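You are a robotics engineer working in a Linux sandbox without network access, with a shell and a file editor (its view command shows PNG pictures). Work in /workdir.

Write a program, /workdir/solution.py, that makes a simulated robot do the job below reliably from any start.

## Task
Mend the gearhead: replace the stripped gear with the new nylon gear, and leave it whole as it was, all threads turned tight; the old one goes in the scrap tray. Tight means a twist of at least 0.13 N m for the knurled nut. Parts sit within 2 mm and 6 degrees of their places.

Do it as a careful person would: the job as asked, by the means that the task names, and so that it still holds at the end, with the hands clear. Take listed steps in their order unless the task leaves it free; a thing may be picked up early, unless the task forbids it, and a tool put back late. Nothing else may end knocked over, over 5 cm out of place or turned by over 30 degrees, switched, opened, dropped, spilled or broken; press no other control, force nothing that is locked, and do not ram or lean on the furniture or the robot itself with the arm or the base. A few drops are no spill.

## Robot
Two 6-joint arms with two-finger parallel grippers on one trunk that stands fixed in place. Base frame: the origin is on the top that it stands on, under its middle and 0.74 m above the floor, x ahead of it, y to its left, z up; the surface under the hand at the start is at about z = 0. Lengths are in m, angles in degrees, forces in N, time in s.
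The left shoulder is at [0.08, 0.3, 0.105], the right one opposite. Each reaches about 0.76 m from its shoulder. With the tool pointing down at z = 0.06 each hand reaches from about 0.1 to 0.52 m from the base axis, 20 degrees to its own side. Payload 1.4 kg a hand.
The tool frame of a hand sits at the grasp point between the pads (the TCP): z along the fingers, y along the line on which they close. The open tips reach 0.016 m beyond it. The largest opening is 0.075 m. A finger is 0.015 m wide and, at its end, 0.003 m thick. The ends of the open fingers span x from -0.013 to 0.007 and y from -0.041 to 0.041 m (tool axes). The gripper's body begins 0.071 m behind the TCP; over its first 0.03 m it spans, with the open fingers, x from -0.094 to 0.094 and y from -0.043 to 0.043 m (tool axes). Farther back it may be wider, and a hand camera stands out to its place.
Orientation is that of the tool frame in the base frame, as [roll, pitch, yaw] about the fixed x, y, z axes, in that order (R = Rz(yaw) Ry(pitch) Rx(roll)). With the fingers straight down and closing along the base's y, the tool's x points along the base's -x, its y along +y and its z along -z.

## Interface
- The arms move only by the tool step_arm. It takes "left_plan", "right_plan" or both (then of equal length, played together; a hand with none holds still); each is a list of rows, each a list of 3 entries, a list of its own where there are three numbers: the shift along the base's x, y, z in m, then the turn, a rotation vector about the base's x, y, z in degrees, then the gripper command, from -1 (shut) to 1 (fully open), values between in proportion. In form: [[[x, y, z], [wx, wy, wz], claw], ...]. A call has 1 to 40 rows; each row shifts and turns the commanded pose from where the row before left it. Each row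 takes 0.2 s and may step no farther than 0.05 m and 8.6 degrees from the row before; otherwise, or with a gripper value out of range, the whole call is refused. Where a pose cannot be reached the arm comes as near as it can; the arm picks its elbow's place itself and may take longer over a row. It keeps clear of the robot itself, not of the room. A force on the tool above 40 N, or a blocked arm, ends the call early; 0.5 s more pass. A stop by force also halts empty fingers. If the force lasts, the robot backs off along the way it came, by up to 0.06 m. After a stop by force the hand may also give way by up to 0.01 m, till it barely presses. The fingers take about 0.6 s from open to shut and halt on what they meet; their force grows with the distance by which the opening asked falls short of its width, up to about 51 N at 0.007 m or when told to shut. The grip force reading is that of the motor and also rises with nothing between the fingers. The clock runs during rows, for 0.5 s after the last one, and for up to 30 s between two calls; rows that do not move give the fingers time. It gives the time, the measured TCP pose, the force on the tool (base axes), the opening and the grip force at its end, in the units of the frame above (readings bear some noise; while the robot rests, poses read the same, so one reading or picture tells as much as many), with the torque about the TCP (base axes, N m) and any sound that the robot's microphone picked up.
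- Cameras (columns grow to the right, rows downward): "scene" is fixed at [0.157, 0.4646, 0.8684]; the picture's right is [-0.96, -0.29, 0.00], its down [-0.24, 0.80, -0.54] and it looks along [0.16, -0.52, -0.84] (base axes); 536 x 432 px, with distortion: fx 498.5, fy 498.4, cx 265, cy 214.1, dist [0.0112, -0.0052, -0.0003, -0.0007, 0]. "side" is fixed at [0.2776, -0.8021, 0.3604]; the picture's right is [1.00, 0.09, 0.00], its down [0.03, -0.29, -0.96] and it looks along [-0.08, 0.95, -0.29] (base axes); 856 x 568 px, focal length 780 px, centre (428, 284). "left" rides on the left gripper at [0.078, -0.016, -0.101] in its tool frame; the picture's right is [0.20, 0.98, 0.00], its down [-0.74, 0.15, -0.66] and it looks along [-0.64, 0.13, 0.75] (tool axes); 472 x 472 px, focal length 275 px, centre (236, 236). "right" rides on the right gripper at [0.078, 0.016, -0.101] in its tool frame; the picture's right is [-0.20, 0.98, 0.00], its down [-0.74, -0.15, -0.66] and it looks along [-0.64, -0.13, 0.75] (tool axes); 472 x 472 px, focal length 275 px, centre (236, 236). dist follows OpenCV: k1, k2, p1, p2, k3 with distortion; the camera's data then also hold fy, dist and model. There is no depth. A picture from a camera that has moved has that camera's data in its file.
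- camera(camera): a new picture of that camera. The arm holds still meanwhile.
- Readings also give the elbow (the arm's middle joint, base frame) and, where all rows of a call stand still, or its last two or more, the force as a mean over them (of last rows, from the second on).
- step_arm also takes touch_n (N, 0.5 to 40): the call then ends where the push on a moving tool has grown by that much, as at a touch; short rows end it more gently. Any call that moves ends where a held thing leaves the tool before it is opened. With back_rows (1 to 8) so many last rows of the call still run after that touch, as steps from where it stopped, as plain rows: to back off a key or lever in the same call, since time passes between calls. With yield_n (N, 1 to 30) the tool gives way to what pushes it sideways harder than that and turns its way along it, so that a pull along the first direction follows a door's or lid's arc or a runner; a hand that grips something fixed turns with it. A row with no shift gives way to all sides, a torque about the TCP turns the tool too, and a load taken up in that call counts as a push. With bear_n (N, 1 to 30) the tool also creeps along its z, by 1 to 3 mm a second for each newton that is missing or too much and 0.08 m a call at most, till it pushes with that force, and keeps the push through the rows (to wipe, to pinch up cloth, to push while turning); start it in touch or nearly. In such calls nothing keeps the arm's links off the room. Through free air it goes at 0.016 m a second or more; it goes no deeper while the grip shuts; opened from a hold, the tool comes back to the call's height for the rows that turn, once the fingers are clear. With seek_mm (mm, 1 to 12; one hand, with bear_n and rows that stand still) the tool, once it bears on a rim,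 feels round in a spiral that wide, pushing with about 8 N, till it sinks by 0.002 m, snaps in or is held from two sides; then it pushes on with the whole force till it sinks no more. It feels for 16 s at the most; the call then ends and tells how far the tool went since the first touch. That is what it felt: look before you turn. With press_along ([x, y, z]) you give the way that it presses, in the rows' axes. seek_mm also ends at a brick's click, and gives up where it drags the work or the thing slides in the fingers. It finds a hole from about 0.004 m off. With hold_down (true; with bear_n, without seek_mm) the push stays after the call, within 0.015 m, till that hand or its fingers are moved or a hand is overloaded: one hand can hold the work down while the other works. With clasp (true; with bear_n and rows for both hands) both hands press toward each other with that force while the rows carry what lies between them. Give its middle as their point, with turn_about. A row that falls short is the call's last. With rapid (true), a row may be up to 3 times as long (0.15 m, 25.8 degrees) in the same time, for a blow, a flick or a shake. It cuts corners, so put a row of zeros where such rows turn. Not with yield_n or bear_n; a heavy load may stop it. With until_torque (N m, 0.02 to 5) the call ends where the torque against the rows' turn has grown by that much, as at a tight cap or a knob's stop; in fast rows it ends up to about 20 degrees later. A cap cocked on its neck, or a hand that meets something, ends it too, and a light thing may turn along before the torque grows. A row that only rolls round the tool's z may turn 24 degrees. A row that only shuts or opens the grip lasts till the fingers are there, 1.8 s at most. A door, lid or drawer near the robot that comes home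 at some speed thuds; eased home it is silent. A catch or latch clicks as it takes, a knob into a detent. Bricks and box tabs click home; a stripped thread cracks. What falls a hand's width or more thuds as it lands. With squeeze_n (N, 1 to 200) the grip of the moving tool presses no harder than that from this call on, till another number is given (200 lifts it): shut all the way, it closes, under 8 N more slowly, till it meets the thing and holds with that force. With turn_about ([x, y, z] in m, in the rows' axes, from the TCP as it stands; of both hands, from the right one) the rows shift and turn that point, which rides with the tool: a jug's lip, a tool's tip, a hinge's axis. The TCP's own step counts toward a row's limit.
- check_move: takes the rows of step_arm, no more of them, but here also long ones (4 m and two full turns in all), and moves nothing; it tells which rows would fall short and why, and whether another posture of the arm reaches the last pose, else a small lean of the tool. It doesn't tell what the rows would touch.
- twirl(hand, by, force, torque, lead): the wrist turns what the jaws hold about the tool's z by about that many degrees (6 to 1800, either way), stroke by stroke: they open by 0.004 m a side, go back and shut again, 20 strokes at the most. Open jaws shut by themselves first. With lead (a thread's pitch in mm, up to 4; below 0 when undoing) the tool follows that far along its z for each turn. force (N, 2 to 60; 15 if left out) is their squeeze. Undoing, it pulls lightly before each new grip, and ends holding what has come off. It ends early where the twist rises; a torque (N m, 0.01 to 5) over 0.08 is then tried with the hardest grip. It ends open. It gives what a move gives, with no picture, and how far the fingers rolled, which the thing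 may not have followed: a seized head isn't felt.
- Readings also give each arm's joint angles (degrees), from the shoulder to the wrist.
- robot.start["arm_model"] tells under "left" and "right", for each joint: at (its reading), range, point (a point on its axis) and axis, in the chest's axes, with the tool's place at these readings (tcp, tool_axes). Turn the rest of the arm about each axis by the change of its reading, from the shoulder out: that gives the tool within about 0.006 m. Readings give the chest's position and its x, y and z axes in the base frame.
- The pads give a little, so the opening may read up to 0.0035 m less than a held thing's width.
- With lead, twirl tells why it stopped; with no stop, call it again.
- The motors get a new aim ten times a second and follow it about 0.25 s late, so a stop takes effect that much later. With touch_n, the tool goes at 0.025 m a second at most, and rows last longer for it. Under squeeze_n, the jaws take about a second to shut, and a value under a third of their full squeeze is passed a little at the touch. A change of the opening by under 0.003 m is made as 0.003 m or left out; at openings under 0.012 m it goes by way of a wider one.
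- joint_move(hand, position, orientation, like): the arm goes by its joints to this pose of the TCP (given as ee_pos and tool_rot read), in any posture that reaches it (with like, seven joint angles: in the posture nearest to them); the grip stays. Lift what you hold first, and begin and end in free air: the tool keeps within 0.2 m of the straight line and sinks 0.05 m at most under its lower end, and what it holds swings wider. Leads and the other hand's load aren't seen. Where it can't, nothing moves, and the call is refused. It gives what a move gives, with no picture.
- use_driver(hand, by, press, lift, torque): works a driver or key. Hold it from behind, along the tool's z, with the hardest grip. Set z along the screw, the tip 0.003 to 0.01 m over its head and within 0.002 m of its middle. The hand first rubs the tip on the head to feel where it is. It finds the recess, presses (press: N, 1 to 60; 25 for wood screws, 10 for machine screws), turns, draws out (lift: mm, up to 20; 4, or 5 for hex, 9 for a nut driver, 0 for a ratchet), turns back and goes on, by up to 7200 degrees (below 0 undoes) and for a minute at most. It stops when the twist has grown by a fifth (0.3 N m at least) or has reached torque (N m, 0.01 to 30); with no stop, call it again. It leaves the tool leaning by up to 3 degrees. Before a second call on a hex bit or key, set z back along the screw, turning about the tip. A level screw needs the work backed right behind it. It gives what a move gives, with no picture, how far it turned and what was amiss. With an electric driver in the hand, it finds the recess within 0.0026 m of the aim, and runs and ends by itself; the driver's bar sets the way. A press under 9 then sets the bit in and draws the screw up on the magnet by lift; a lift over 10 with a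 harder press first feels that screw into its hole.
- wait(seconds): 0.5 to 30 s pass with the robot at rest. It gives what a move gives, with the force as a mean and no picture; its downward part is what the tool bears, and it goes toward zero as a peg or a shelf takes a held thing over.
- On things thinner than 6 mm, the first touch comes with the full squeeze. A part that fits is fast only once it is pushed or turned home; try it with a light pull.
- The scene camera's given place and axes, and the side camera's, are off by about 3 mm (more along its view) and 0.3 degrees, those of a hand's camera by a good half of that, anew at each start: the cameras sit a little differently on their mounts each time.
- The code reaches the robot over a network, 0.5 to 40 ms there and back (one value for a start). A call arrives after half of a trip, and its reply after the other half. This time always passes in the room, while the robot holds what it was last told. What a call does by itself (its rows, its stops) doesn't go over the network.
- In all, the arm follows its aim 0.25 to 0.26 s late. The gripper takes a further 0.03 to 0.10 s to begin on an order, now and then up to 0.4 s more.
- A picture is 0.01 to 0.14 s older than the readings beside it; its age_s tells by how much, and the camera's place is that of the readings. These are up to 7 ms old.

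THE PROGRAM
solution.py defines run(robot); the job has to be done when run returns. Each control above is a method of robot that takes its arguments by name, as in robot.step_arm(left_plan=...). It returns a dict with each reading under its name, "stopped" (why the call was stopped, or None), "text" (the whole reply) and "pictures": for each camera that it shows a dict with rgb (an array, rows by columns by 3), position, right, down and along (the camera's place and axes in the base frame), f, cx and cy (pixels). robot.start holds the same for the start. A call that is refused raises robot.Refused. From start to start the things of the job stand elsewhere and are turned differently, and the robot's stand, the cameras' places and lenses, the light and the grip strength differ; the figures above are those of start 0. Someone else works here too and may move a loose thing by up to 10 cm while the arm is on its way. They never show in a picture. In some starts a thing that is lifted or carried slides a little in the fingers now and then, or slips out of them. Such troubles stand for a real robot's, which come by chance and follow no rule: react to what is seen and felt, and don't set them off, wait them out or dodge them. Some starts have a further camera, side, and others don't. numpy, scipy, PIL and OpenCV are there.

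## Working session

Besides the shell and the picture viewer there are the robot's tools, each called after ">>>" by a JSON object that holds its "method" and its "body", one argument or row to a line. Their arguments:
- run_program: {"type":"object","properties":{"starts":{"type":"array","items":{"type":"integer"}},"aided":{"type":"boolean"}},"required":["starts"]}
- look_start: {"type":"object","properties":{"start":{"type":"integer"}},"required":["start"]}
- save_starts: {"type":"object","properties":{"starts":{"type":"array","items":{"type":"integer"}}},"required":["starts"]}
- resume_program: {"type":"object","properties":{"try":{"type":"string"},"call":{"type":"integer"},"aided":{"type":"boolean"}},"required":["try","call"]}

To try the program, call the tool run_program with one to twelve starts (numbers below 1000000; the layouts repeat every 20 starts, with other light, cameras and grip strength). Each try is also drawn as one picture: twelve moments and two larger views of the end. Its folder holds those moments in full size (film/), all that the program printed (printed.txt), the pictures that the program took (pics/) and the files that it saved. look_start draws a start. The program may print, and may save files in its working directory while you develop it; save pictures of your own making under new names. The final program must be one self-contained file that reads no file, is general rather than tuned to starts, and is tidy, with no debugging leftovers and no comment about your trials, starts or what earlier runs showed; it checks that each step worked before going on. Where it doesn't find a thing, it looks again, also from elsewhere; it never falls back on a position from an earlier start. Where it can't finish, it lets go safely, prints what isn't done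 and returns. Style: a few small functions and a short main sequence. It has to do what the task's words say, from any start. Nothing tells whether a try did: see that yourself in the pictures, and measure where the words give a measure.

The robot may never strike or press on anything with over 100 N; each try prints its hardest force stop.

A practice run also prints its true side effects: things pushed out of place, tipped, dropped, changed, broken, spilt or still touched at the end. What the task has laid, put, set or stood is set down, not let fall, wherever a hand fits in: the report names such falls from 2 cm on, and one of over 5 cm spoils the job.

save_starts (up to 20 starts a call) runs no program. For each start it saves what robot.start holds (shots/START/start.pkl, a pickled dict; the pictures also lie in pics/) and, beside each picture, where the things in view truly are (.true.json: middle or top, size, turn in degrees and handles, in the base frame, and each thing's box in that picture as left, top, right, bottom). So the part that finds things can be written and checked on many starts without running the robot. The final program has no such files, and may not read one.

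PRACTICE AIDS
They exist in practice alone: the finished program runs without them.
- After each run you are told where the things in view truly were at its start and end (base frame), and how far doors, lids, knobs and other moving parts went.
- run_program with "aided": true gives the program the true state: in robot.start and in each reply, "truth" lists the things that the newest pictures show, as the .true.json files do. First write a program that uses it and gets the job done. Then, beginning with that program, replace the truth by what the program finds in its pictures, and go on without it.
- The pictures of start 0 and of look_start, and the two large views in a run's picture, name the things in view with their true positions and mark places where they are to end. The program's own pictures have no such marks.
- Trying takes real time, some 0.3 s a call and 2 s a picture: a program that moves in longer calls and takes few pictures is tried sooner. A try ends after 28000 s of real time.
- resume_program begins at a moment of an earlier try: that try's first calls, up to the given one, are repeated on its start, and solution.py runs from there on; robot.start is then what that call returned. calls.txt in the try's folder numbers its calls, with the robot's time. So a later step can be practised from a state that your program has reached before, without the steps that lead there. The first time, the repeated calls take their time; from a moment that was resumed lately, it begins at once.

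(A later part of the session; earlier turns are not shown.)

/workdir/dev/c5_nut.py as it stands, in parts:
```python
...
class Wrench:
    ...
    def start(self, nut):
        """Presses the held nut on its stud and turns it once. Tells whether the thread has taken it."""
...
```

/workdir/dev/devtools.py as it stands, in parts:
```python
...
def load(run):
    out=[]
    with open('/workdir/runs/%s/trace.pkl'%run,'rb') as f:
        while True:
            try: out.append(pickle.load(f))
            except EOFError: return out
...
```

View /workdir/pics/z2.png

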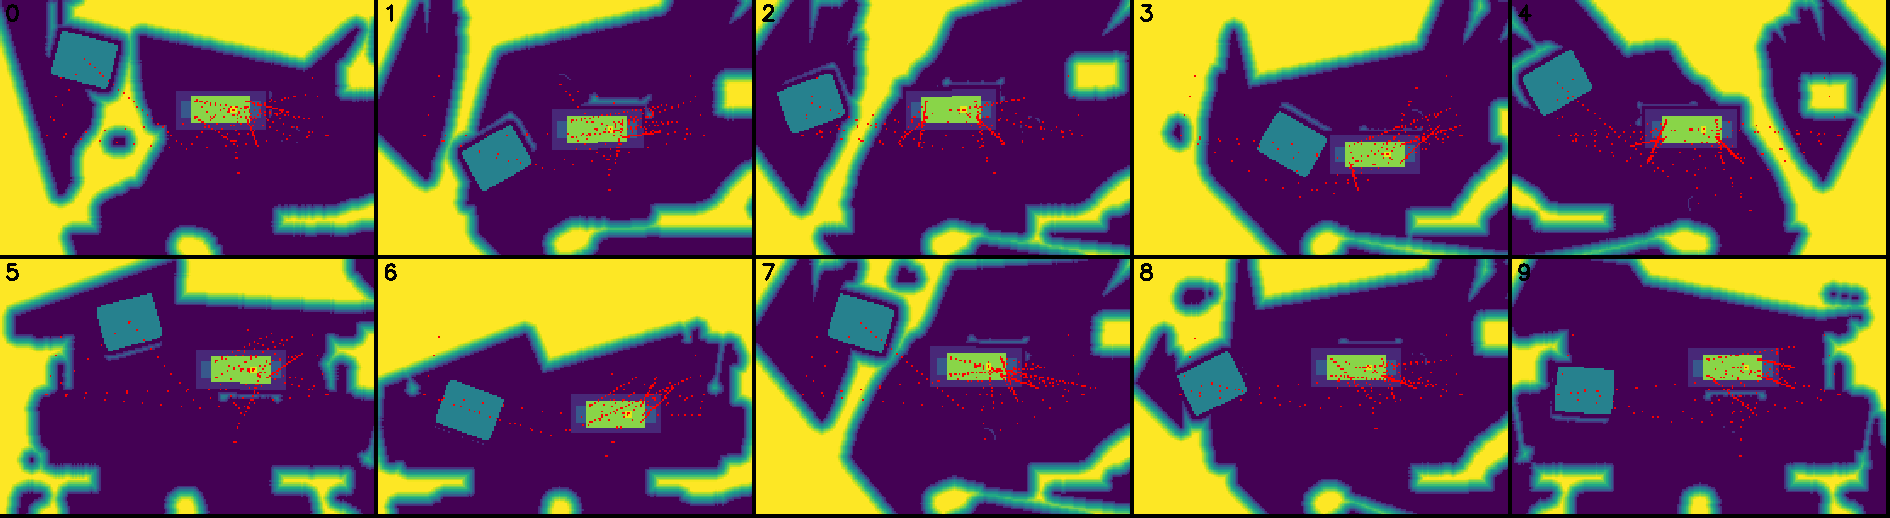

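```bash
cd /workdir; ls runs/024_start214/pics | grep png | tr '\n' ' '; python3 - <<'E'
import cv2,numpy as np,glob,json,re
r='runs/024_start214/pics/'
fs=sorted(glob.glob(r+'*.png'),key=lambda s:int(re.findall(r'/(\d+)_',s)[-1]))
fs=[f for f in fs if 314<=int(re.findall(r'/(\d+)_',f)[-1])<=372][:12]
ims=[]
for f in fs:
    im=cv2.imread(f); j=json.load(open(f[:-4]+'.json'))
    print(f,{k:np.round(v,3).tolist() for k,v in j.items() if k in('position','along')})
    cv2.putText(im,f[-14:],(5,20),0,.7,(0,255,255),2); ims.append(cv2.resize(im,(400,400)))
while len(ims)%4: ims.append(ims[0]*0)
cv2.imwrite('pics/z3.png',np.vstack([np.hstack(ims[i:i+4]) for i in range(0,len(ims),4)]))
E
```

```text
000_left.png 000_right.png 000_scene.png 000_side.png 003_scene.png 004_side.png 005_right.png 006_left.png 008_left.png 011_left.png 013_left.png 016_left.png 019_right.png 022_right.png 024_right.png 027_right.png 029_right.png 074_right.png 077_right.png 089_right.png 091_right.png 135_right.png 137_right.png 149_right.png 151_right.png 195_right.png 197_right.png 207_right.png 210_right.png 250_right.png 253_right.png 264_right.png 266_right.png 270_right.png 273_right.png 285_right.png 287_right.png 293_right.png 296_right.png 308_right.png 310_right.png 314_right.png 317_right.png 330_left.png 332_left.png 337_left.png 339_left.png 352_left.png 355_right.png 357_right.png 363_right.png 365_right.png 372_right.png 374_right.png 378_right.png 392_right.png 395_right.png 397_right.png 399_right.png 402_right.png 407_right.png 409_right.png 413_right.png 418_right.png 423_right.png 443_right.png 446_right.png 448_right.png 455_right.png 457_right.png 461_right.png 484_right.png 487_right.png 489_right.png 494_right.png 496_right.png 500_right.png 502_right.png 507_right.png 556_right.png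 558_right.png 563_right.png 565_right.png 569_right.png 619_right.png 621_right.png 627_right.png 629_right.png 633_right.png 682_right.png 684_right.png 690_right.png 693_right.png 697_right.png 702_right.png 705_right.png runs/024_start214/pics/314_right.png {'position': [0.234, -0.199, 0.154], 'along': [0.291, 0.61, -0.737]}
runs/024_start214/pics/317_right.png {'position': [0.051, -0.152, 0.172], 'along': [0.281, 0.618, -0.734]}
runs/024_start214/pics/330_left.png {'position': [0.126, -0.016, 0.229], 'along': [-0.383, -0.582, -0.717]}
runs/024_start214/pics/332_left.png {'position': [0.125, -0.022, 0.155], 'along': [-0.393, -0.572, -0.72]}
runs/024_start214/pics/337_left.png {'position': [0.126, -0.023, 0.127], 'along': [-0.377, -0.584, -0.719]}
runs/024_start214/pics/339_left.png {'position': [0.204, 0.229, 0.222], 'along': [0.658, -0.124, -0.742]}
runs/024_start214/pics/352_left.png {'position': [0.21, 0.237, 0.222], 'along': [0.644, -0.176, -0.744]}
runs/024_start214/pics/355_right.png {'position': [0.176, -0.254, 0.222], 'along': [-0.045, 0.675, -0.737]}
runs/024_start214/pics/357_right.png {'position': [0.115, -0.238, 0.156], 'along': [0.446, 0.499, -0.743]}
runs/024_start214/pics/363_right.png {'position': [0.091, -0.159, 0.222], 'along': [0.647, -0.135, -0.751]}
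runs/024_start214/pics/365_right.png {'position': [0.09, -0.162, 0.153], 'along': [0.645, -0.142, -0.751]}
runs/024_start214/pics/372_right.png {'position': [0.09, -0.16, 0.122], 'along': [0.65, -0.135, -0.748]}
```

View /workdir/pics/z3.png

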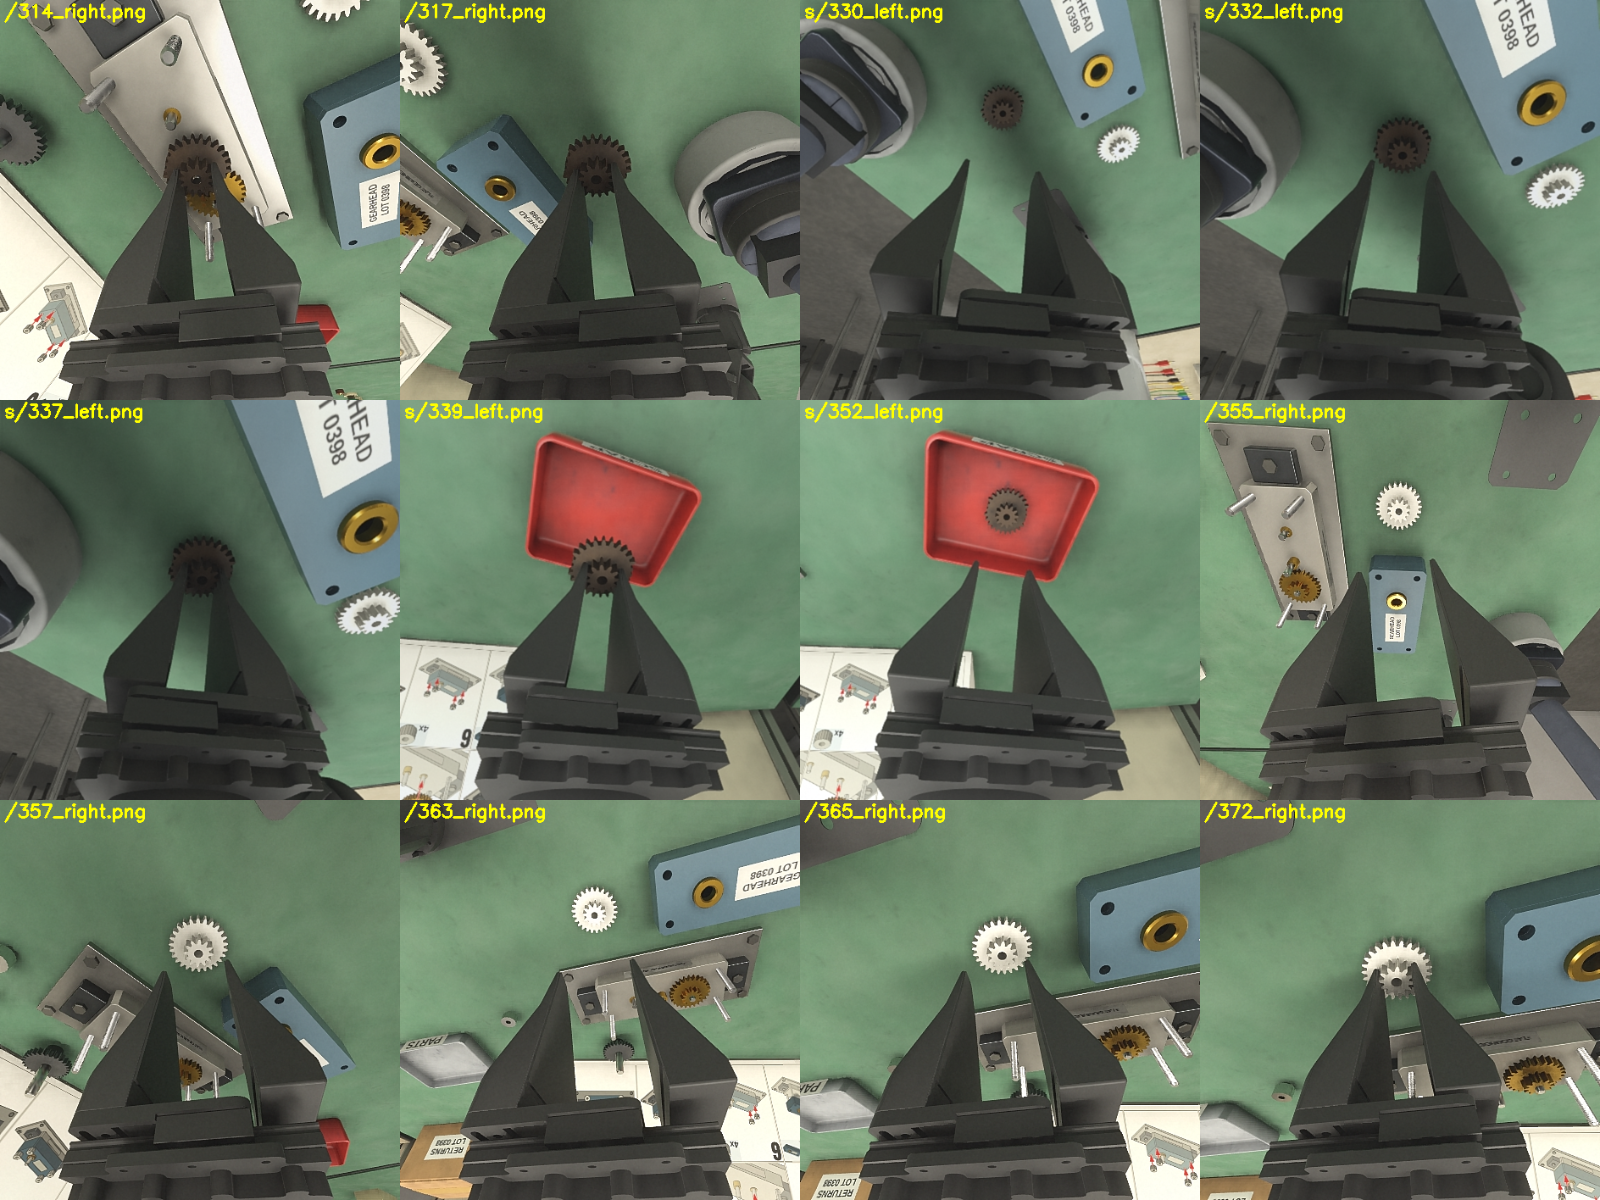

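```bash
cd /workdir; cat > solution.py <<'E'
def run(robot):
    print(robot.start["stopped"]); print(robot.start["text"][:2500])
E
```

```text
(no output)
```

>>> {"method": "resume_program", "body": {
  "try": "024_start214",
  "call": 320
}}

```text
start 214: the program ran to its end; ended at 458 s after 0 calls; force stops 0; side effects: none; picture: runs/025_start214/film.png
truly, at the start (base frame, m): gearhead cover middle [0.27, -0.13, 0.041], turned -90.0 degrees; new nylon gear middle [0.17, -0.179, 0.008], turned -168.0 degrees; output gear middle [0.27, -0.16, 0.051], turned -90.0 degrees; knurled nut middle [0.25, -0.071, 0.06], turned -90.0 degrees; knurled nut middle [0.29, -0.071, 0.06], turned -90.0 degrees; knurled nut middle [0.25, -0.189, 0.06], turned -90.0 degrees; knurled nut middle [0.289, -0.189, 0.06], turned -90.0 degrees; scrap top [0.287, 0.218, 0.004], turned -115.0 degrees; scrap tray middle [0.287, 0.218, 0.018], turned -115.0 degrees; gearhead leaflet middle [0.532, -0.102, 0.133], turned -104.0 degrees; parts tray middle [0.34, -0.46, 0.01], turned -90.0 degrees; taped stock carton middle [0.645, -0.58, 0.055], turned -94.0 degrees
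truly, at the end (base frame, m): gearhead cover middle [0.169, -0.059, 0.017], turned -90.0 degrees; brass gear middle [0.27, -0.101, 0.031], turned -90.0 degrees; new nylon gear middle [0.17, -0.179, 0.008], turned -168.0 degrees; output gear middle [0.368, -0.196, 0.026], turned -90.0 degrees; knurled nut middle [0.328, -0.273, 0.007], turned 96.0 degrees; knurled nut middle [0.327, -0.322, 0.007], turned 24.0 degrees; knurled nut middle [0.28, -0.274, 0.007], turned 51.0 degrees; knurled nut middle [0.278, -0.322, 0.007], turned 55.0 degrees; stripped gear middle [0.288, 0.221, 0.012], turned 19.0 degrees; scrap top [0.287, 0.218, 0.004], turned -115.0 degrees; scrap tray middle [0.287, 0.218, 0.018], turned -115.0 degrees; parts tray middle [0.34, -0.46, 0.01], turned -90.0 degrees; gearhead leaflet middle [0.532, -0.102, 0.133], turned -104.0 degrees
None
clock: 457.9
left_ee_pos: [0.2564, 0.3224, 0.1212]
left_tool_rot: [-178.6, 0.9, -172.4]
left_wrist_force: [0.0, 0.7, 0.1]
left_moment: [0.01, -0.03, 0.03]
left_opening: 0.029
left_finger_force: 0.1
left_joint angles: [-7.7, -7.5, 0.0, 112.3, 74.3, 88.6, 0.0]
left_elbow: [0.046, 0.298, 0.367]
right_ee_pos: [0.1712, -0.1745, 0.031]
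right_tool_rot: [179.8, 1.3, -121.5]
right_wrist_force: [1.2, -0.2, 1.3]
right_moment: [-0.05, 0.02, -0.01]
right_opening: 0.0339
right_finger_force: 0.0
right_joint angles: [50.2, -10.7, 0.0, 135.9, 53.5, 89.6, -8.3]
right_elbow: [0.0409, -0.3221, 0.364]
right hand out of reach, approached as far as the arm can: row 2 (row 2: the arm would meet the robot's body; short by 0.004 m and 0.0 degrees)
right joints allow a turn about the tool's z of: [140.0, -120.0]
chest position: [-0.0001, -0.0001, 0.105]
chest axes: [[1.0, 0.0, 0.0], [0.0, 1.0, 0.0], [0.0, 0.0, 1.0]]
```

```bash
cd /workdir; cp dev/old/v8/solution_final.py solution.py; wc -l solution.py
```

```text
1655 solution.py
```

>>> {"method": "run_program", "body": {
  "starts": [215,216,217,218,219,220,221,222,4243,51004,600005,777006]
}}

```text
start 215: the program ran to its end; ended at 924 s after 743 calls; force stops 0; side effects: none; picture: runs/026_start215/film.png
truly, at the start (base frame, m): gearhead cover middle [0.32, -0.03, 0.041], turned -90.0 degrees; new nylon gear middle [0.406, -0.01, 0.008], turned -64.0 degrees; output gear middle [0.32, -0.06, 0.051], turned -90.0 degrees; knurled nut middle [0.3, 0.029, 0.06], turned -90.0 degrees; knurled nut middle [0.34, 0.029, 0.06], turned -90.0 degrees; knurled nut middle [0.3, -0.089, 0.06], turned -90.0 degrees; knurled nut middle [0.339, -0.089, 0.06], turned -90.0 degrees; scrap top [0.411, 0.149, 0.004], turned -77.0 degrees; parts tray middle [0.39, -0.36, 0.01], turned -90.0 degrees; scrap tray middle [0.411, 0.149, 0.018], turned -77.0 degrees; gearhead leaflet middle [0.599, 0.1, 0.133], turned -88.0 degrees; taped stock carton middle [0.695, -0.48, 0.055], turned -94.0 degrees
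truly, at the end (base frame, m): gearhead cover middle [0.32, -0.03, 0.041], turned -90.0 degrees; output gear middle [0.32, -0.06, 0.051], turned -94.0 degrees; knurled nut middle [0.3, 0.029, 0.059], turned 60.0 degrees; knurled nut middle [0.339, 0.029, 0.059], turned 71.0 degrees; knurled nut middle [0.3, -0.089, 0.059], turned 101.0 degrees; knurled nut middle [0.34, -0.089, 0.059], turned 76.0 degrees; stripped gear middle [0.41, 0.149, 0.012], turned -65.0 degrees; scrap top [0.411, 0.149, 0.004], turned -77.0 degrees; parts tray middle [0.39, -0.36, 0.01], turned -90.0 degrees; scrap tray middle [0.411, 0.149, 0.018], turned -77.0 degrees; gearhead leaflet middle [0.599, 0.1, 0.133], turned -88.0 degrees

start 216: the program ran to its end; ended at 936 s after 730 calls; force stops 0; side effects: none; picture: runs/026_start216/film.png
truly, at the start (base frame, m): gearhead cover middle [0.27, -0.08, 0.041], turned -90.0 degrees; new nylon gear middle [0.37, -0.193, 0.008], turned 20.0 degrees; output gear middle [0.27, -0.11, 0.051], turned -90.0 degrees; knurled nut middle [0.25, -0.021, 0.06], turned -90.0 degrees; knurled nut middle [0.29, -0.021, 0.06], turned -90.0 degrees; knurled nut middle [0.25, -0.139, 0.06], turned -90.0 degrees; knurled nut middle [0.289, -0.139, 0.06], turned -90.0 degrees; scrap top [0.216, 0.151, 0.004], turned -65.0 degrees; parts tray middle [0.34, -0.41, 0.01], turned -90.0 degrees; gearhead leaflet middle [0.556, -0.156, 0.133], turned -87.0 degrees; scrap tray middle [0.216, 0.151, 0.018], turned -65.0 degrees; taped stock carton middle [0.645, -0.53, 0.055], turned -94.0 degrees
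truly, at the end (base frame, m): gearhead cover middle [0.27, -0.08, 0.041], turned -90.0 degrees; brass gear middle [0.27, -0.051, 0.031], turned -90.0 degrees; new nylon gear middle [0.27, -0.08, 0.039], turned 104.0 degrees; output gear middle [0.27, -0.11, 0.051], turned -96.0 degrees; knurled nut middle [0.25, -0.021, 0.059], turned 108.0 degrees; knurled nut middle [0.29, -0.021, 0.059], turned 93.0 degrees; knurled nut middle [0.251, -0.139, 0.059], turned 88.0 degrees; knurled nut middle [0.29, -0.139, 0.059], turned 89.0 degrees; stripped gear middle [0.219, 0.153, 0.012], turned -80.0 degrees; scrap top [0.216, 0.151, 0.004], turned -64.0 degrees; parts tray middle [0.34, -0.41, 0.01], turned -90.0 degrees; scrap tray middle [0.216, 0.151, 0.018], turned -64.0 degrees; gearhead leaflet middle [0.556, -0.156, 0.133], turned -87.0 degrees; taped stock carton middle [0.645, -0.53, 0.055], turned -94.0 degrees

start 217: the program ran to its end; ended at 936 s after 762 calls; force stops 0; side effects: none; picture: runs/026_start217/film.png
truly, at the start (base frame, m): gearhead cover middle [0.32, -0.08, 0.041], turned -90.0 degrees; new nylon gear middle [0.353, -0.293, 0.008], turned -92.0 degrees; output gear middle [0.32, -0.11, 0.051], turned -90.0 degrees; knurled nut middle [0.3, -0.021, 0.06], turned -90.0 degrees; knurled nut middle [0.34, -0.021, 0.06], turned -90.0 degrees; knurled nut middle [0.3, -0.139, 0.06], turned -90.0 degrees; knurled nut middle [0.339, -0.139, 0.06], turned -90.0 degrees; scrap top [0.351, 0.131, 0.004], turned -92.0 degrees; parts tray middle [0.39, -0.41, 0.01], turned -90.0 degrees; scrap tray middle [0.351, 0.131, 0.018], turned -92.0 degrees; gearhead leaflet middle [0.533, -0.084, 0.133], turned -91.0 degrees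; taped stock carton middle [0.695, -0.53, 0.055], turned -94.0 degrees
truly, at the end (base frame, m): gearhead cover middle [0.32, -0.08, 0.041], turned -90.0 degrees; brass gear middle [0.32, -0.051, 0.031], turned -90.0 degrees; new nylon gear middle [0.32, -0.079, 0.039], turned -21.0 degrees; output gear middle [0.32, -0.11, 0.051], turned -94.0 degrees; knurled nut middle [0.301, -0.021, 0.059], turned 96.0 degrees; knurled nut middle [0.34, -0.021, 0.059], turned 78.0 degrees; knurled nut middle [0.3, -0.139, 0.059], turned 86.0 degrees; knurled nut middle [0.34, -0.139, 0.059], turned 85.0 degrees; stripped gear middle [0.349, 0.132, 0.012], turned -80.0 degrees; scrap top [0.351, 0.131, 0.004], turned -92.0 degrees; parts tray middle [0.39, -0.41, 0.01], turned -90.0 degrees; scrap tray middle [0.351, 0.131, 0.018], turned -92.0 degrees; gearhead leaflet middle [0.533, -0.084, 0.133], turned -91.0 degrees

start 218: the program ran to its end; ended at 928 s after 737 calls; force stops 0; side effects: none; picture: runs/026_start218/film.png
truly, at the start (base frame, m): gearhead cover middle [0.27, 0.02, 0.041], turned -90.0 degrees; new nylon gear middle [0.342, -0.024, 0.008], turned 67.0 degrees; output gear middle [0.27, -0.01, 0.051], turned -90.0 degrees; knurled nut middle [0.25, 0.079, 0.06], turned -90.0 degrees; knurled nut middle [0.29, 0.079, 0.06], turned -90.0 degrees; knurled nut middle [0.25, -0.039, 0.06], turned -90.0 degrees; knurled nut middle [0.289, -0.039, 0.06], turned -90.0 degrees; scrap top [0.222, 0.21, 0.004], turned -123.0 degrees; parts tray middle [0.34, -0.31, 0.01], turned -90.0 degrees; gearhead leaflet middle [0.541, 0.136, 0.133], turned -87.0 degrees; scrap tray middle [0.222, 0.21, 0.018], turned -123.0 degrees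; taped stock carton middle [0.645, -0.43, 0.055], turned -94.0 degrees
truly, at the end (base frame, m): gearhead cover middle [0.27, 0.02, 0.041], turned -90.0 degrees; output gear middle [0.27, -0.01, 0.051], turned -82.0 degrees; knurled nut middle [0.25, 0.079, 0.059], turned 87.0 degrees; knurled nut middle [0.29, 0.079, 0.059], turned 89.0 degrees; knurled nut middle [0.251, -0.039, 0.059], turned 29.0 degrees; knurled nut middle [0.29, -0.039, 0.059], turned 101.0 degrees; stripped gear middle [0.22, 0.212, 0.012], turned -50.0 degrees; scrap top [0.222, 0.21, 0.004], turned -123.0 degrees; parts tray middle [0.34, -0.31, 0.01], turned -90.0 degrees; scrap tray middle [0.222, 0.21, 0.018], turned -123.0 degrees; gearhead leaflet middle [0.541, 0.136, 0.133], turned -87.0 degrees; taped stock carton middle [0.645, -0.43, 0.055], turned -94.0 degrees

start 219: the program ran to its end; ended at 920 s after 732 calls; force stops 0; side effects: none; picture: runs/026_start219/film.png
truly, at the start (base frame, m): gearhead cover middle [0.32, -0.08, 0.041], turned -90.0 degrees; new nylon gear middle [0.232, -0.135, 0.008], turned -122.0 degrees; output gear middle [0.32, -0.11, 0.051], turned -90.0 degrees; knurled nut middle [0.3, -0.021, 0.06], turned -90.0 degrees; knurled nut middle [0.34, -0.021, 0.06], turned -90.0 degrees; knurled nut middle [0.3, -0.139, 0.06], turned -90.0 degrees; knurled nut middle [0.339, -0.139, 0.06], turned -90.0 degrees; scrap top [0.372, 0.208, 0.004], turned -115.0 degrees; scrap tray middle [0.372, 0.208, 0.018], turned -115.0 degrees; parts tray middle [0.39, -0.41, 0.01], turned -90.0 degrees; gearhead leaflet middle [0.616, -0.069, 0.133], turned -105.0 degrees; taped stock carton middle [0.695, -0.53, 0.055], turned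 -94.0 degrees
truly, at the end (base frame, m): gearhead cover middle [0.32, -0.08, 0.041], turned -90.0 degrees; new nylon gear middle [0.32, -0.08, 0.039], turned -103.0 degrees; output gear middle [0.32, -0.11, 0.051], turned -84.0 degrees; knurled nut middle [0.3, -0.021, 0.059], turned 63.0 degrees; knurled nut middle [0.34, -0.021, 0.059], turned 92.0 degrees; knurled nut middle [0.301, -0.139, 0.059], turned 87.0 degrees; knurled nut middle [0.34, -0.139, 0.059], turned 86.0 degrees; stripped gear middle [0.369, 0.211, 0.012], turned -55.0 degrees; scrap top [0.372, 0.208, 0.004], turned -115.0 degrees; parts tray middle [0.39, -0.41, 0.01], turned -90.0 degrees; scrap tray middle [0.372, 0.208, 0.018], turned -115.0 degrees; gearhead leaflet middle [0.616, -0.069, 0.133], turned -105.0 degrees

start 220: the program ran to its end; ended at 922 s after 725 calls; force stops 0; side effects: none; picture: runs/026_start220/film.png
truly, at the start (base frame, m): gearhead cover middle [0.32, -0.08, 0.041], turned -90.0 degrees; new nylon gear middle [0.258, -0.239, 0.008], turned -179.0 degrees; output gear middle [0.32, -0.11, 0.051], turned -90.0 degrees; knurled nut middle [0.3, -0.021, 0.06], turned -90.0 degrees; knurled nut middle [0.34, -0.021, 0.06], turned -90.0 degrees; knurled nut middle [0.3, -0.139, 0.06], turned -90.0 degrees; knurled nut middle [0.339, -0.139, 0.06], turned -90.0 degrees; scrap top [0.481, 0.233, 0.004], turned -128.0 degrees; scrap tray middle [0.481, 0.233, 0.018], turned -128.0 degrees; parts tray middle [0.39, -0.41, 0.01], turned -90.0 degrees; gearhead leaflet middle [0.548, -0.09, 0.133], turned -102.0 degrees; taped stock carton middle [0.695, -0.53, 0.055], turned -94.0 degrees
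truly, at the end (base frame, m): gearhead cover middle [0.32, -0.08, 0.041], turned -90.0 degrees; output gear middle [0.32, -0.11, 0.051], turned -45.0 degrees; knurled nut middle [0.3, -0.021, 0.059], turned 90.0 degrees; knurled nut middle [0.34, -0.021, 0.059], turned 135.0 degrees; knurled nut middle [0.301, -0.139, 0.059], turned 89.0 degrees; knurled nut middle [0.34, -0.139, 0.059], turned 87.0 degrees; stripped gear middle [0.484, 0.233, 0.012], turned -25.0 degrees; scrap top [0.481, 0.233, 0.004], turned -128.0 degrees; parts tray middle [0.39, -0.41, 0.01], turned -90.0 degrees; scrap tray middle [0.481, 0.233, 0.018], turned -128.0 degrees; gearhead leaflet middle [0.548, -0.09, 0.133], turned -102.0 degrees

start 221: the program ran to its end; ended at 909 s after 727 calls; force stops 0; side effects: none; picture: runs/026_start221/film.png
truly, at the start (base frame, m): gearhead cover middle [0.27, -0.08, 0.041], turned -90.0 degrees; new nylon gear middle [0.372, 0.007, 0.008], turned -176.0 degrees; output gear middle [0.27, -0.11, 0.051], turned -90.0 degrees; knurled nut middle [0.25, -0.021, 0.06], turned -90.0 degrees; knurled nut middle [0.29, -0.021, 0.06], turned -90.0 degrees; knurled nut middle [0.25, -0.139, 0.06], turned -90.0 degrees; knurled nut middle [0.289, -0.139, 0.06], turned -90.0 degrees; scrap top [0.209, 0.162, 0.004], turned -56.0 degrees; parts tray middle [0.34, -0.41, 0.01], turned -90.0 degrees; scrap tray middle [0.209, 0.162, 0.018], turned -56.0 degrees; gearhead leaflet middle [0.578, -0.012, 0.133], turned -77.0 degrees; taped stock carton middle [0.645, -0.53, 0.055], turned -94.0 degrees
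truly, at the end (base frame, m): gearhead cover middle [0.27, -0.08, 0.041], turned -90.0 degrees; brass gear middle [0.27, -0.05, 0.031], turned -90.0 degrees; new nylon gear middle [0.27, -0.08, 0.039], turned -145.0 degrees; output gear middle [0.27, -0.11, 0.051], turned -92.0 degrees; knurled nut middle [0.25, -0.021, 0.059], turned 106.0 degrees; knurled nut middle [0.29, -0.021, 0.059], turned 86.0 degrees; knurled nut middle [0.251, -0.139, 0.059], turned 81.0 degrees; knurled nut middle [0.289, -0.139, 0.059], turned 88.0 degrees; stripped gear middle [0.211, 0.161, 0.012], turned -55.0 degrees; scrap top [0.209, 0.162, 0.004], turned -56.0 degrees; parts tray middle [0.34, -0.41, 0.01], turned -90.0 degrees; scrap tray middle [0.209, 0.162, 0.018], turned -56.0 degrees; taped stock carton middle [0.645, -0.53, 0.055], turned -94.0 degrees; gearhead leaflet middle [0.578, -0.012, 0.133], turned -77.0 degrees

start 222: the program ran to its end; ended at 950 s after 751 calls; force stops 0; side effects: none; picture: runs/026_start222/film.png
truly, at the start (base frame, m): gearhead cover middle [0.32, -0.03, 0.041], turned -90.0 degrees; new nylon gear middle [0.277, -0.213, 0.008], turned 15.0 degrees; output gear middle [0.32, -0.06, 0.051], turned -90.0 degrees; knurled nut middle [0.3, 0.029, 0.06], turned -90.0 degrees; knurled nut middle [0.34, 0.029, 0.06], turned -90.0 degrees; knurled nut middle [0.3, -0.089, 0.06], turned -90.0 degrees; knurled nut middle [0.339, -0.089, 0.06], turned -90.0 degrees; scrap top [0.337, 0.3, 0.004], turned -68.0 degrees; scrap tray middle [0.337, 0.3, 0.018], turned -68.0 degrees; parts tray middle [0.39, -0.36, 0.01], turned -90.0 degrees; gearhead leaflet middle [0.627, -0.024, 0.133], turned -75.0 degrees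; taped stock carton middle [0.695, -0.48, 0.055], turned -94.0 degrees
truly, at the end (base frame, m): gearhead cover middle [0.32, -0.03, 0.041], turned -90.0 degrees; new nylon gear middle [0.32, -0.03, 0.039], turned 76.0 degrees; output gear middle [0.32, -0.06, 0.051], turned -97.0 degrees; knurled nut middle [0.301, 0.029, 0.059], turned 91.0 degrees; knurled nut middle [0.34, 0.029, 0.059], turned 91.0 degrees; knurled nut middle [0.301, -0.089, 0.059], turned 122.0 degrees; knurled nut middle [0.34, -0.089, 0.059], turned 127.0 degrees; stripped gear middle [0.339, 0.301, 0.012], turned -39.0 degrees; scrap top [0.337, 0.3, 0.004], turned -68.0 degrees; scrap tray middle [0.337, 0.3, 0.018], turned -68.0 degrees; parts tray middle [0.39, -0.36, 0.01], turned -90.0 degrees

start 4243: the program ran to its end; ended at 947 s after 766 calls; force stops 0; side effects: none; picture: runs/026_start4243/film.png
truly, at the start (base frame, m): gearhead cover middle [0.22, -0.13, 0.041], turned -90.0 degrees; new nylon gear middle [0.3, -0.22, 0.008], turned -164.0 degrees; output gear middle [0.22, -0.16, 0.051], turned -90.0 degrees; knurled nut middle [0.2, -0.071, 0.06], turned -90.0 degrees; knurled nut middle [0.24, -0.071, 0.06], turned -90.0 degrees; knurled nut middle [0.2, -0.189, 0.06], turned -90.0 degrees; knurled nut middle [0.239, -0.189, 0.06], turned -90.0 degrees; scrap top [0.245, 0.064, 0.004], turned -121.0 degrees; parts tray middle [0.29, -0.46, 0.01], turned -90.0 degrees; scrap tray middle [0.245, 0.064, 0.018], turned -121.0 degrees; gearhead leaflet middle [0.512, -0.017, 0.133], turned -78.0 degrees; taped stock carton middle [0.595, -0.58, 0.055], turned -94.0 degrees
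truly, at the end (base frame, m): gearhead cover middle [0.22, -0.13, 0.041], turned -90.0 degrees; brass gear middle [0.22, -0.101, 0.031], turned -90.0 degrees; new nylon gear middle [0.22, -0.13, 0.039], turned -104.0 degrees; output gear middle [0.22, -0.16, 0.051], turned -97.0 degrees; knurled nut middle [0.201, -0.071, 0.059], turned 88.0 degrees; knurled nut middle [0.24, -0.071, 0.059], turned 89.0 degrees; knurled nut middle [0.201, -0.189, 0.059], turned 81.0 degrees; knurled nut middle [0.24, -0.189, 0.059], turned 80.0 degrees; stripped gear middle [0.244, 0.068, 0.012], turned -65.0 degrees; scrap top [0.245, 0.064, 0.004], turned -121.0 degrees; parts tray middle [0.29, -0.46, 0.01], turned -90.0 degrees; scrap tray middle [0.245, 0.064, 0.018], turned -121.0 degrees; gearhead leaflet middle [0.512, -0.017, 0.133], turned -78.0 degrees; taped stock carton middle [0.595, -0.58, 0.055], turned -94.0 degrees

start 51004: the program ran to its end; ended at 916 s after 735 calls; force stops 0; side effects: none; picture: runs/026_start51004/film.png
truly, at the start (base frame, m): gearhead cover middle [0.27, 0.02, 0.041], turned -90.0 degrees; new nylon gear middle [0.093, 0.002, 0.008], turned 99.0 degrees; output gear middle [0.27, -0.01, 0.051], turned -90.0 degrees; knurled nut middle [0.25, 0.079, 0.06], turned -90.0 degrees; knurled nut middle [0.29, 0.079, 0.06], turned -90.0 degrees; knurled nut middle [0.25, -0.039, 0.06], turned -90.0 degrees; knurled nut middle [0.289, -0.039, 0.06], turned -90.0 degrees; scrap top [0.38, 0.342, 0.004], turned -61.0 degrees; scrap tray middle [0.38, 0.342, 0.018], turned -61.0 degrees; parts tray middle [0.34, -0.31, 0.01], turned -90.0 degrees; taped stock carton middle [0.645, -0.43, 0.055], turned -94.0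 degrees; gearhead leaflet middle [0.573, -0.016, 0.133], turned -79.0 degrees
truly, at the end (base frame, m): gearhead cover middle [0.27, 0.02, 0.041], turned -90.0 degrees; new nylon gear middle [0.27, 0.02, 0.039], turned 104.0 degrees; output gear middle [0.27, -0.01, 0.051], turned -96.0 degrees; knurled nut middle [0.251, 0.079, 0.059], turned 90.0 degrees; knurled nut middle [0.29, 0.079, 0.059], turned 75.0 degrees; knurled nut middle [0.251, -0.039, 0.059], turned 23.0 degrees; knurled nut middle [0.29, -0.039, 0.059], turned 89.0 degrees; stripped gear middle [0.381, 0.342, 0.012], turned 0.0 degrees; scrap top [0.38, 0.342, 0.004], turned -61.0 degrees; parts tray middle [0.34, -0.31, 0.01], turned -90.0 degrees; scrap tray middle [0.38, 0.342, 0.018], turned -61.0 degrees; taped stock carton middle [0.645, -0.43, 0.055], turned -94.0 degrees; gearhead leaflet middle [0.573, -0.016, 0.133], turned -79.0 degrees

start 600005: the program ran to its end; ended at 931 s after 746 calls; force stops 0; side effects: none; picture: runs/026_start600005/film.png
truly, at the start (base frame, m): gearhead cover middle [0.32, -0.13, 0.041], turned -90.0 degrees; new nylon gear middle [0.301, -0.271, 0.008], turned -166.0 degrees; output gear middle [0.32, -0.16, 0.051], turned -90.0 degrees; knurled nut middle [0.3, -0.071, 0.06], turned -90.0 degrees; knurled nut middle [0.34, -0.071, 0.06], turned -90.0 degrees; knurled nut middle [0.3, -0.189, 0.06], turned -90.0 degrees; knurled nut middle [0.339, -0.189, 0.06], turned -90.0 degrees; scrap top [0.426, 0.135, 0.004], turned -74.0 degrees; scrap tray middle [0.426, 0.135, 0.018], turned -74.0 degrees; gearhead leaflet middle [0.563, -0.184, 0.133], turned -93.0 degrees; parts tray middle [0.39, -0.46, 0.01],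 turned -90.0 degrees; taped stock carton middle [0.695, -0.58, 0.055], turned -94.0 degrees
truly, at the end (base frame, m): gearhead cover middle [0.32, -0.13, 0.041], turned -90.0 degrees; new nylon gear middle [0.32, -0.129, 0.039], turned -75.0 degrees; output gear middle [0.32, -0.16, 0.051], turned -96.0 degrees; knurled nut middle [0.301, -0.071, 0.059], turned 88.0 degrees; knurled nut middle [0.301, -0.189, 0.059], turned 91.0 degrees; knurled nut middle [0.34, -0.189, 0.059], turned 89.0 degrees; stripped gear middle [0.427, 0.134, 0.012], turned -75.0 degrees; scrap top [0.426, 0.135, 0.004], turned -74.0 degrees; parts tray middle [0.39, -0.46, 0.01], turned -90.0 degrees; scrap tray middle [0.426, 0.135, 0.018], turned -74.0 degrees; gearhead leaflet middle [0.563, -0.184, 0.133], turned -93.0 degrees

start 777006: the program ran to its end; ended at 918 s after 704 calls; force stops 0; side effects: none; picture: runs/026_start777006/film.png
truly, at the start (base frame, m): gearhead cover middle [0.22, -0.13, 0.041], turned -90.0 degrees; new nylon gear middle [0.218, -0.327, 0.008], turned -65.0 degrees; output gear middle [0.22, -0.16, 0.051], turned -90.0 degrees; knurled nut middle [0.2, -0.071, 0.06], turned -90.0 degrees; knurled nut middle [0.24, -0.071, 0.06], turned -90.0 degrees; knurled nut middle [0.2, -0.189, 0.06], turned -90.0 degrees; knurled nut middle [0.239, -0.189, 0.06], turned -90.0 degrees; scrap top [0.227, 0.215, 0.004], turned -109.0 degrees; gearhead leaflet middle [0.467, -0.133, 0.133], turned -74.0 degrees; scrap tray middle [0.227, 0.215, 0.018], turned -109.0 degrees; parts tray middle [0.29, -0.46, 0.01], turned -90.0 degrees; taped stock carton middle [0.595, -0.58, 0.055], turned -94.0 degrees
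truly, at the end (base frame, m): gearhead cover middle [0.22, -0.13, 0.041], turned -90.0 degrees; new nylon gear middle [0.22, -0.13, 0.039], turned -21.0 degrees; output gear middle [0.22, -0.16, 0.051], turned -132.0 degrees; knurled nut middle [0.201, -0.071, 0.059], turned 107.0 degrees; knurled nut middle [0.24, -0.071, 0.059], turned -47.0 degrees; knurled nut middle [0.201, -0.189, 0.059], turned 89.0 degrees; knurled nut middle [0.24, -0.189, 0.059], turned 0.0 degrees; stripped gear middle [0.226, 0.217, 0.012], turned -34.0 degrees; scrap top [0.227, 0.215, 0.004], turned -109.0 degrees; scrap tray middle [0.227, 0.215, 0.018], turned -109.0 degrees; parts tray middle [0.29, -0.46, 0.01], turned -90.0 degrees; gearhead leaflet middle [0.467, -0.133, 0.133], turned -74.0 degrees; taped stock carton middle [0.595, -0.58, 0.055], turned -94.0 degrees
The cover has slipped from the fingers; trying again
```

```bash
cd /workdir; python3 - <<'E'
import cv2,numpy as np,glob,json,re
num=lambda s:int(re.findall(r'/(\d+)_',s)[-1])
rows=[]
for s in (215,218,220):
    fs=sorted(glob.glob(f'runs/026_start{s}/pics/*.png'),key=num)
    # pictures in which the cover is being lined up: the gears are still in sight
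    idx=[i for i,f in enumerate(fs)]
    pick=[fs[int(len(fs)*q)] for q in (0.62,0.66,0.70,0.73)]
    row=[]
    for f in pick:
        im=cv2.imread(f); cv2.putText(im,f'{s} {num(f)}',(5,20),0,.7,(0,255,255),2); row.append(cv2.resize(im,(400,400)))
    rows.append(np.hstack(row))
cv2.imwrite('pics/z4.png',np.vstack(rows))
E
```

```text
(no output)
```

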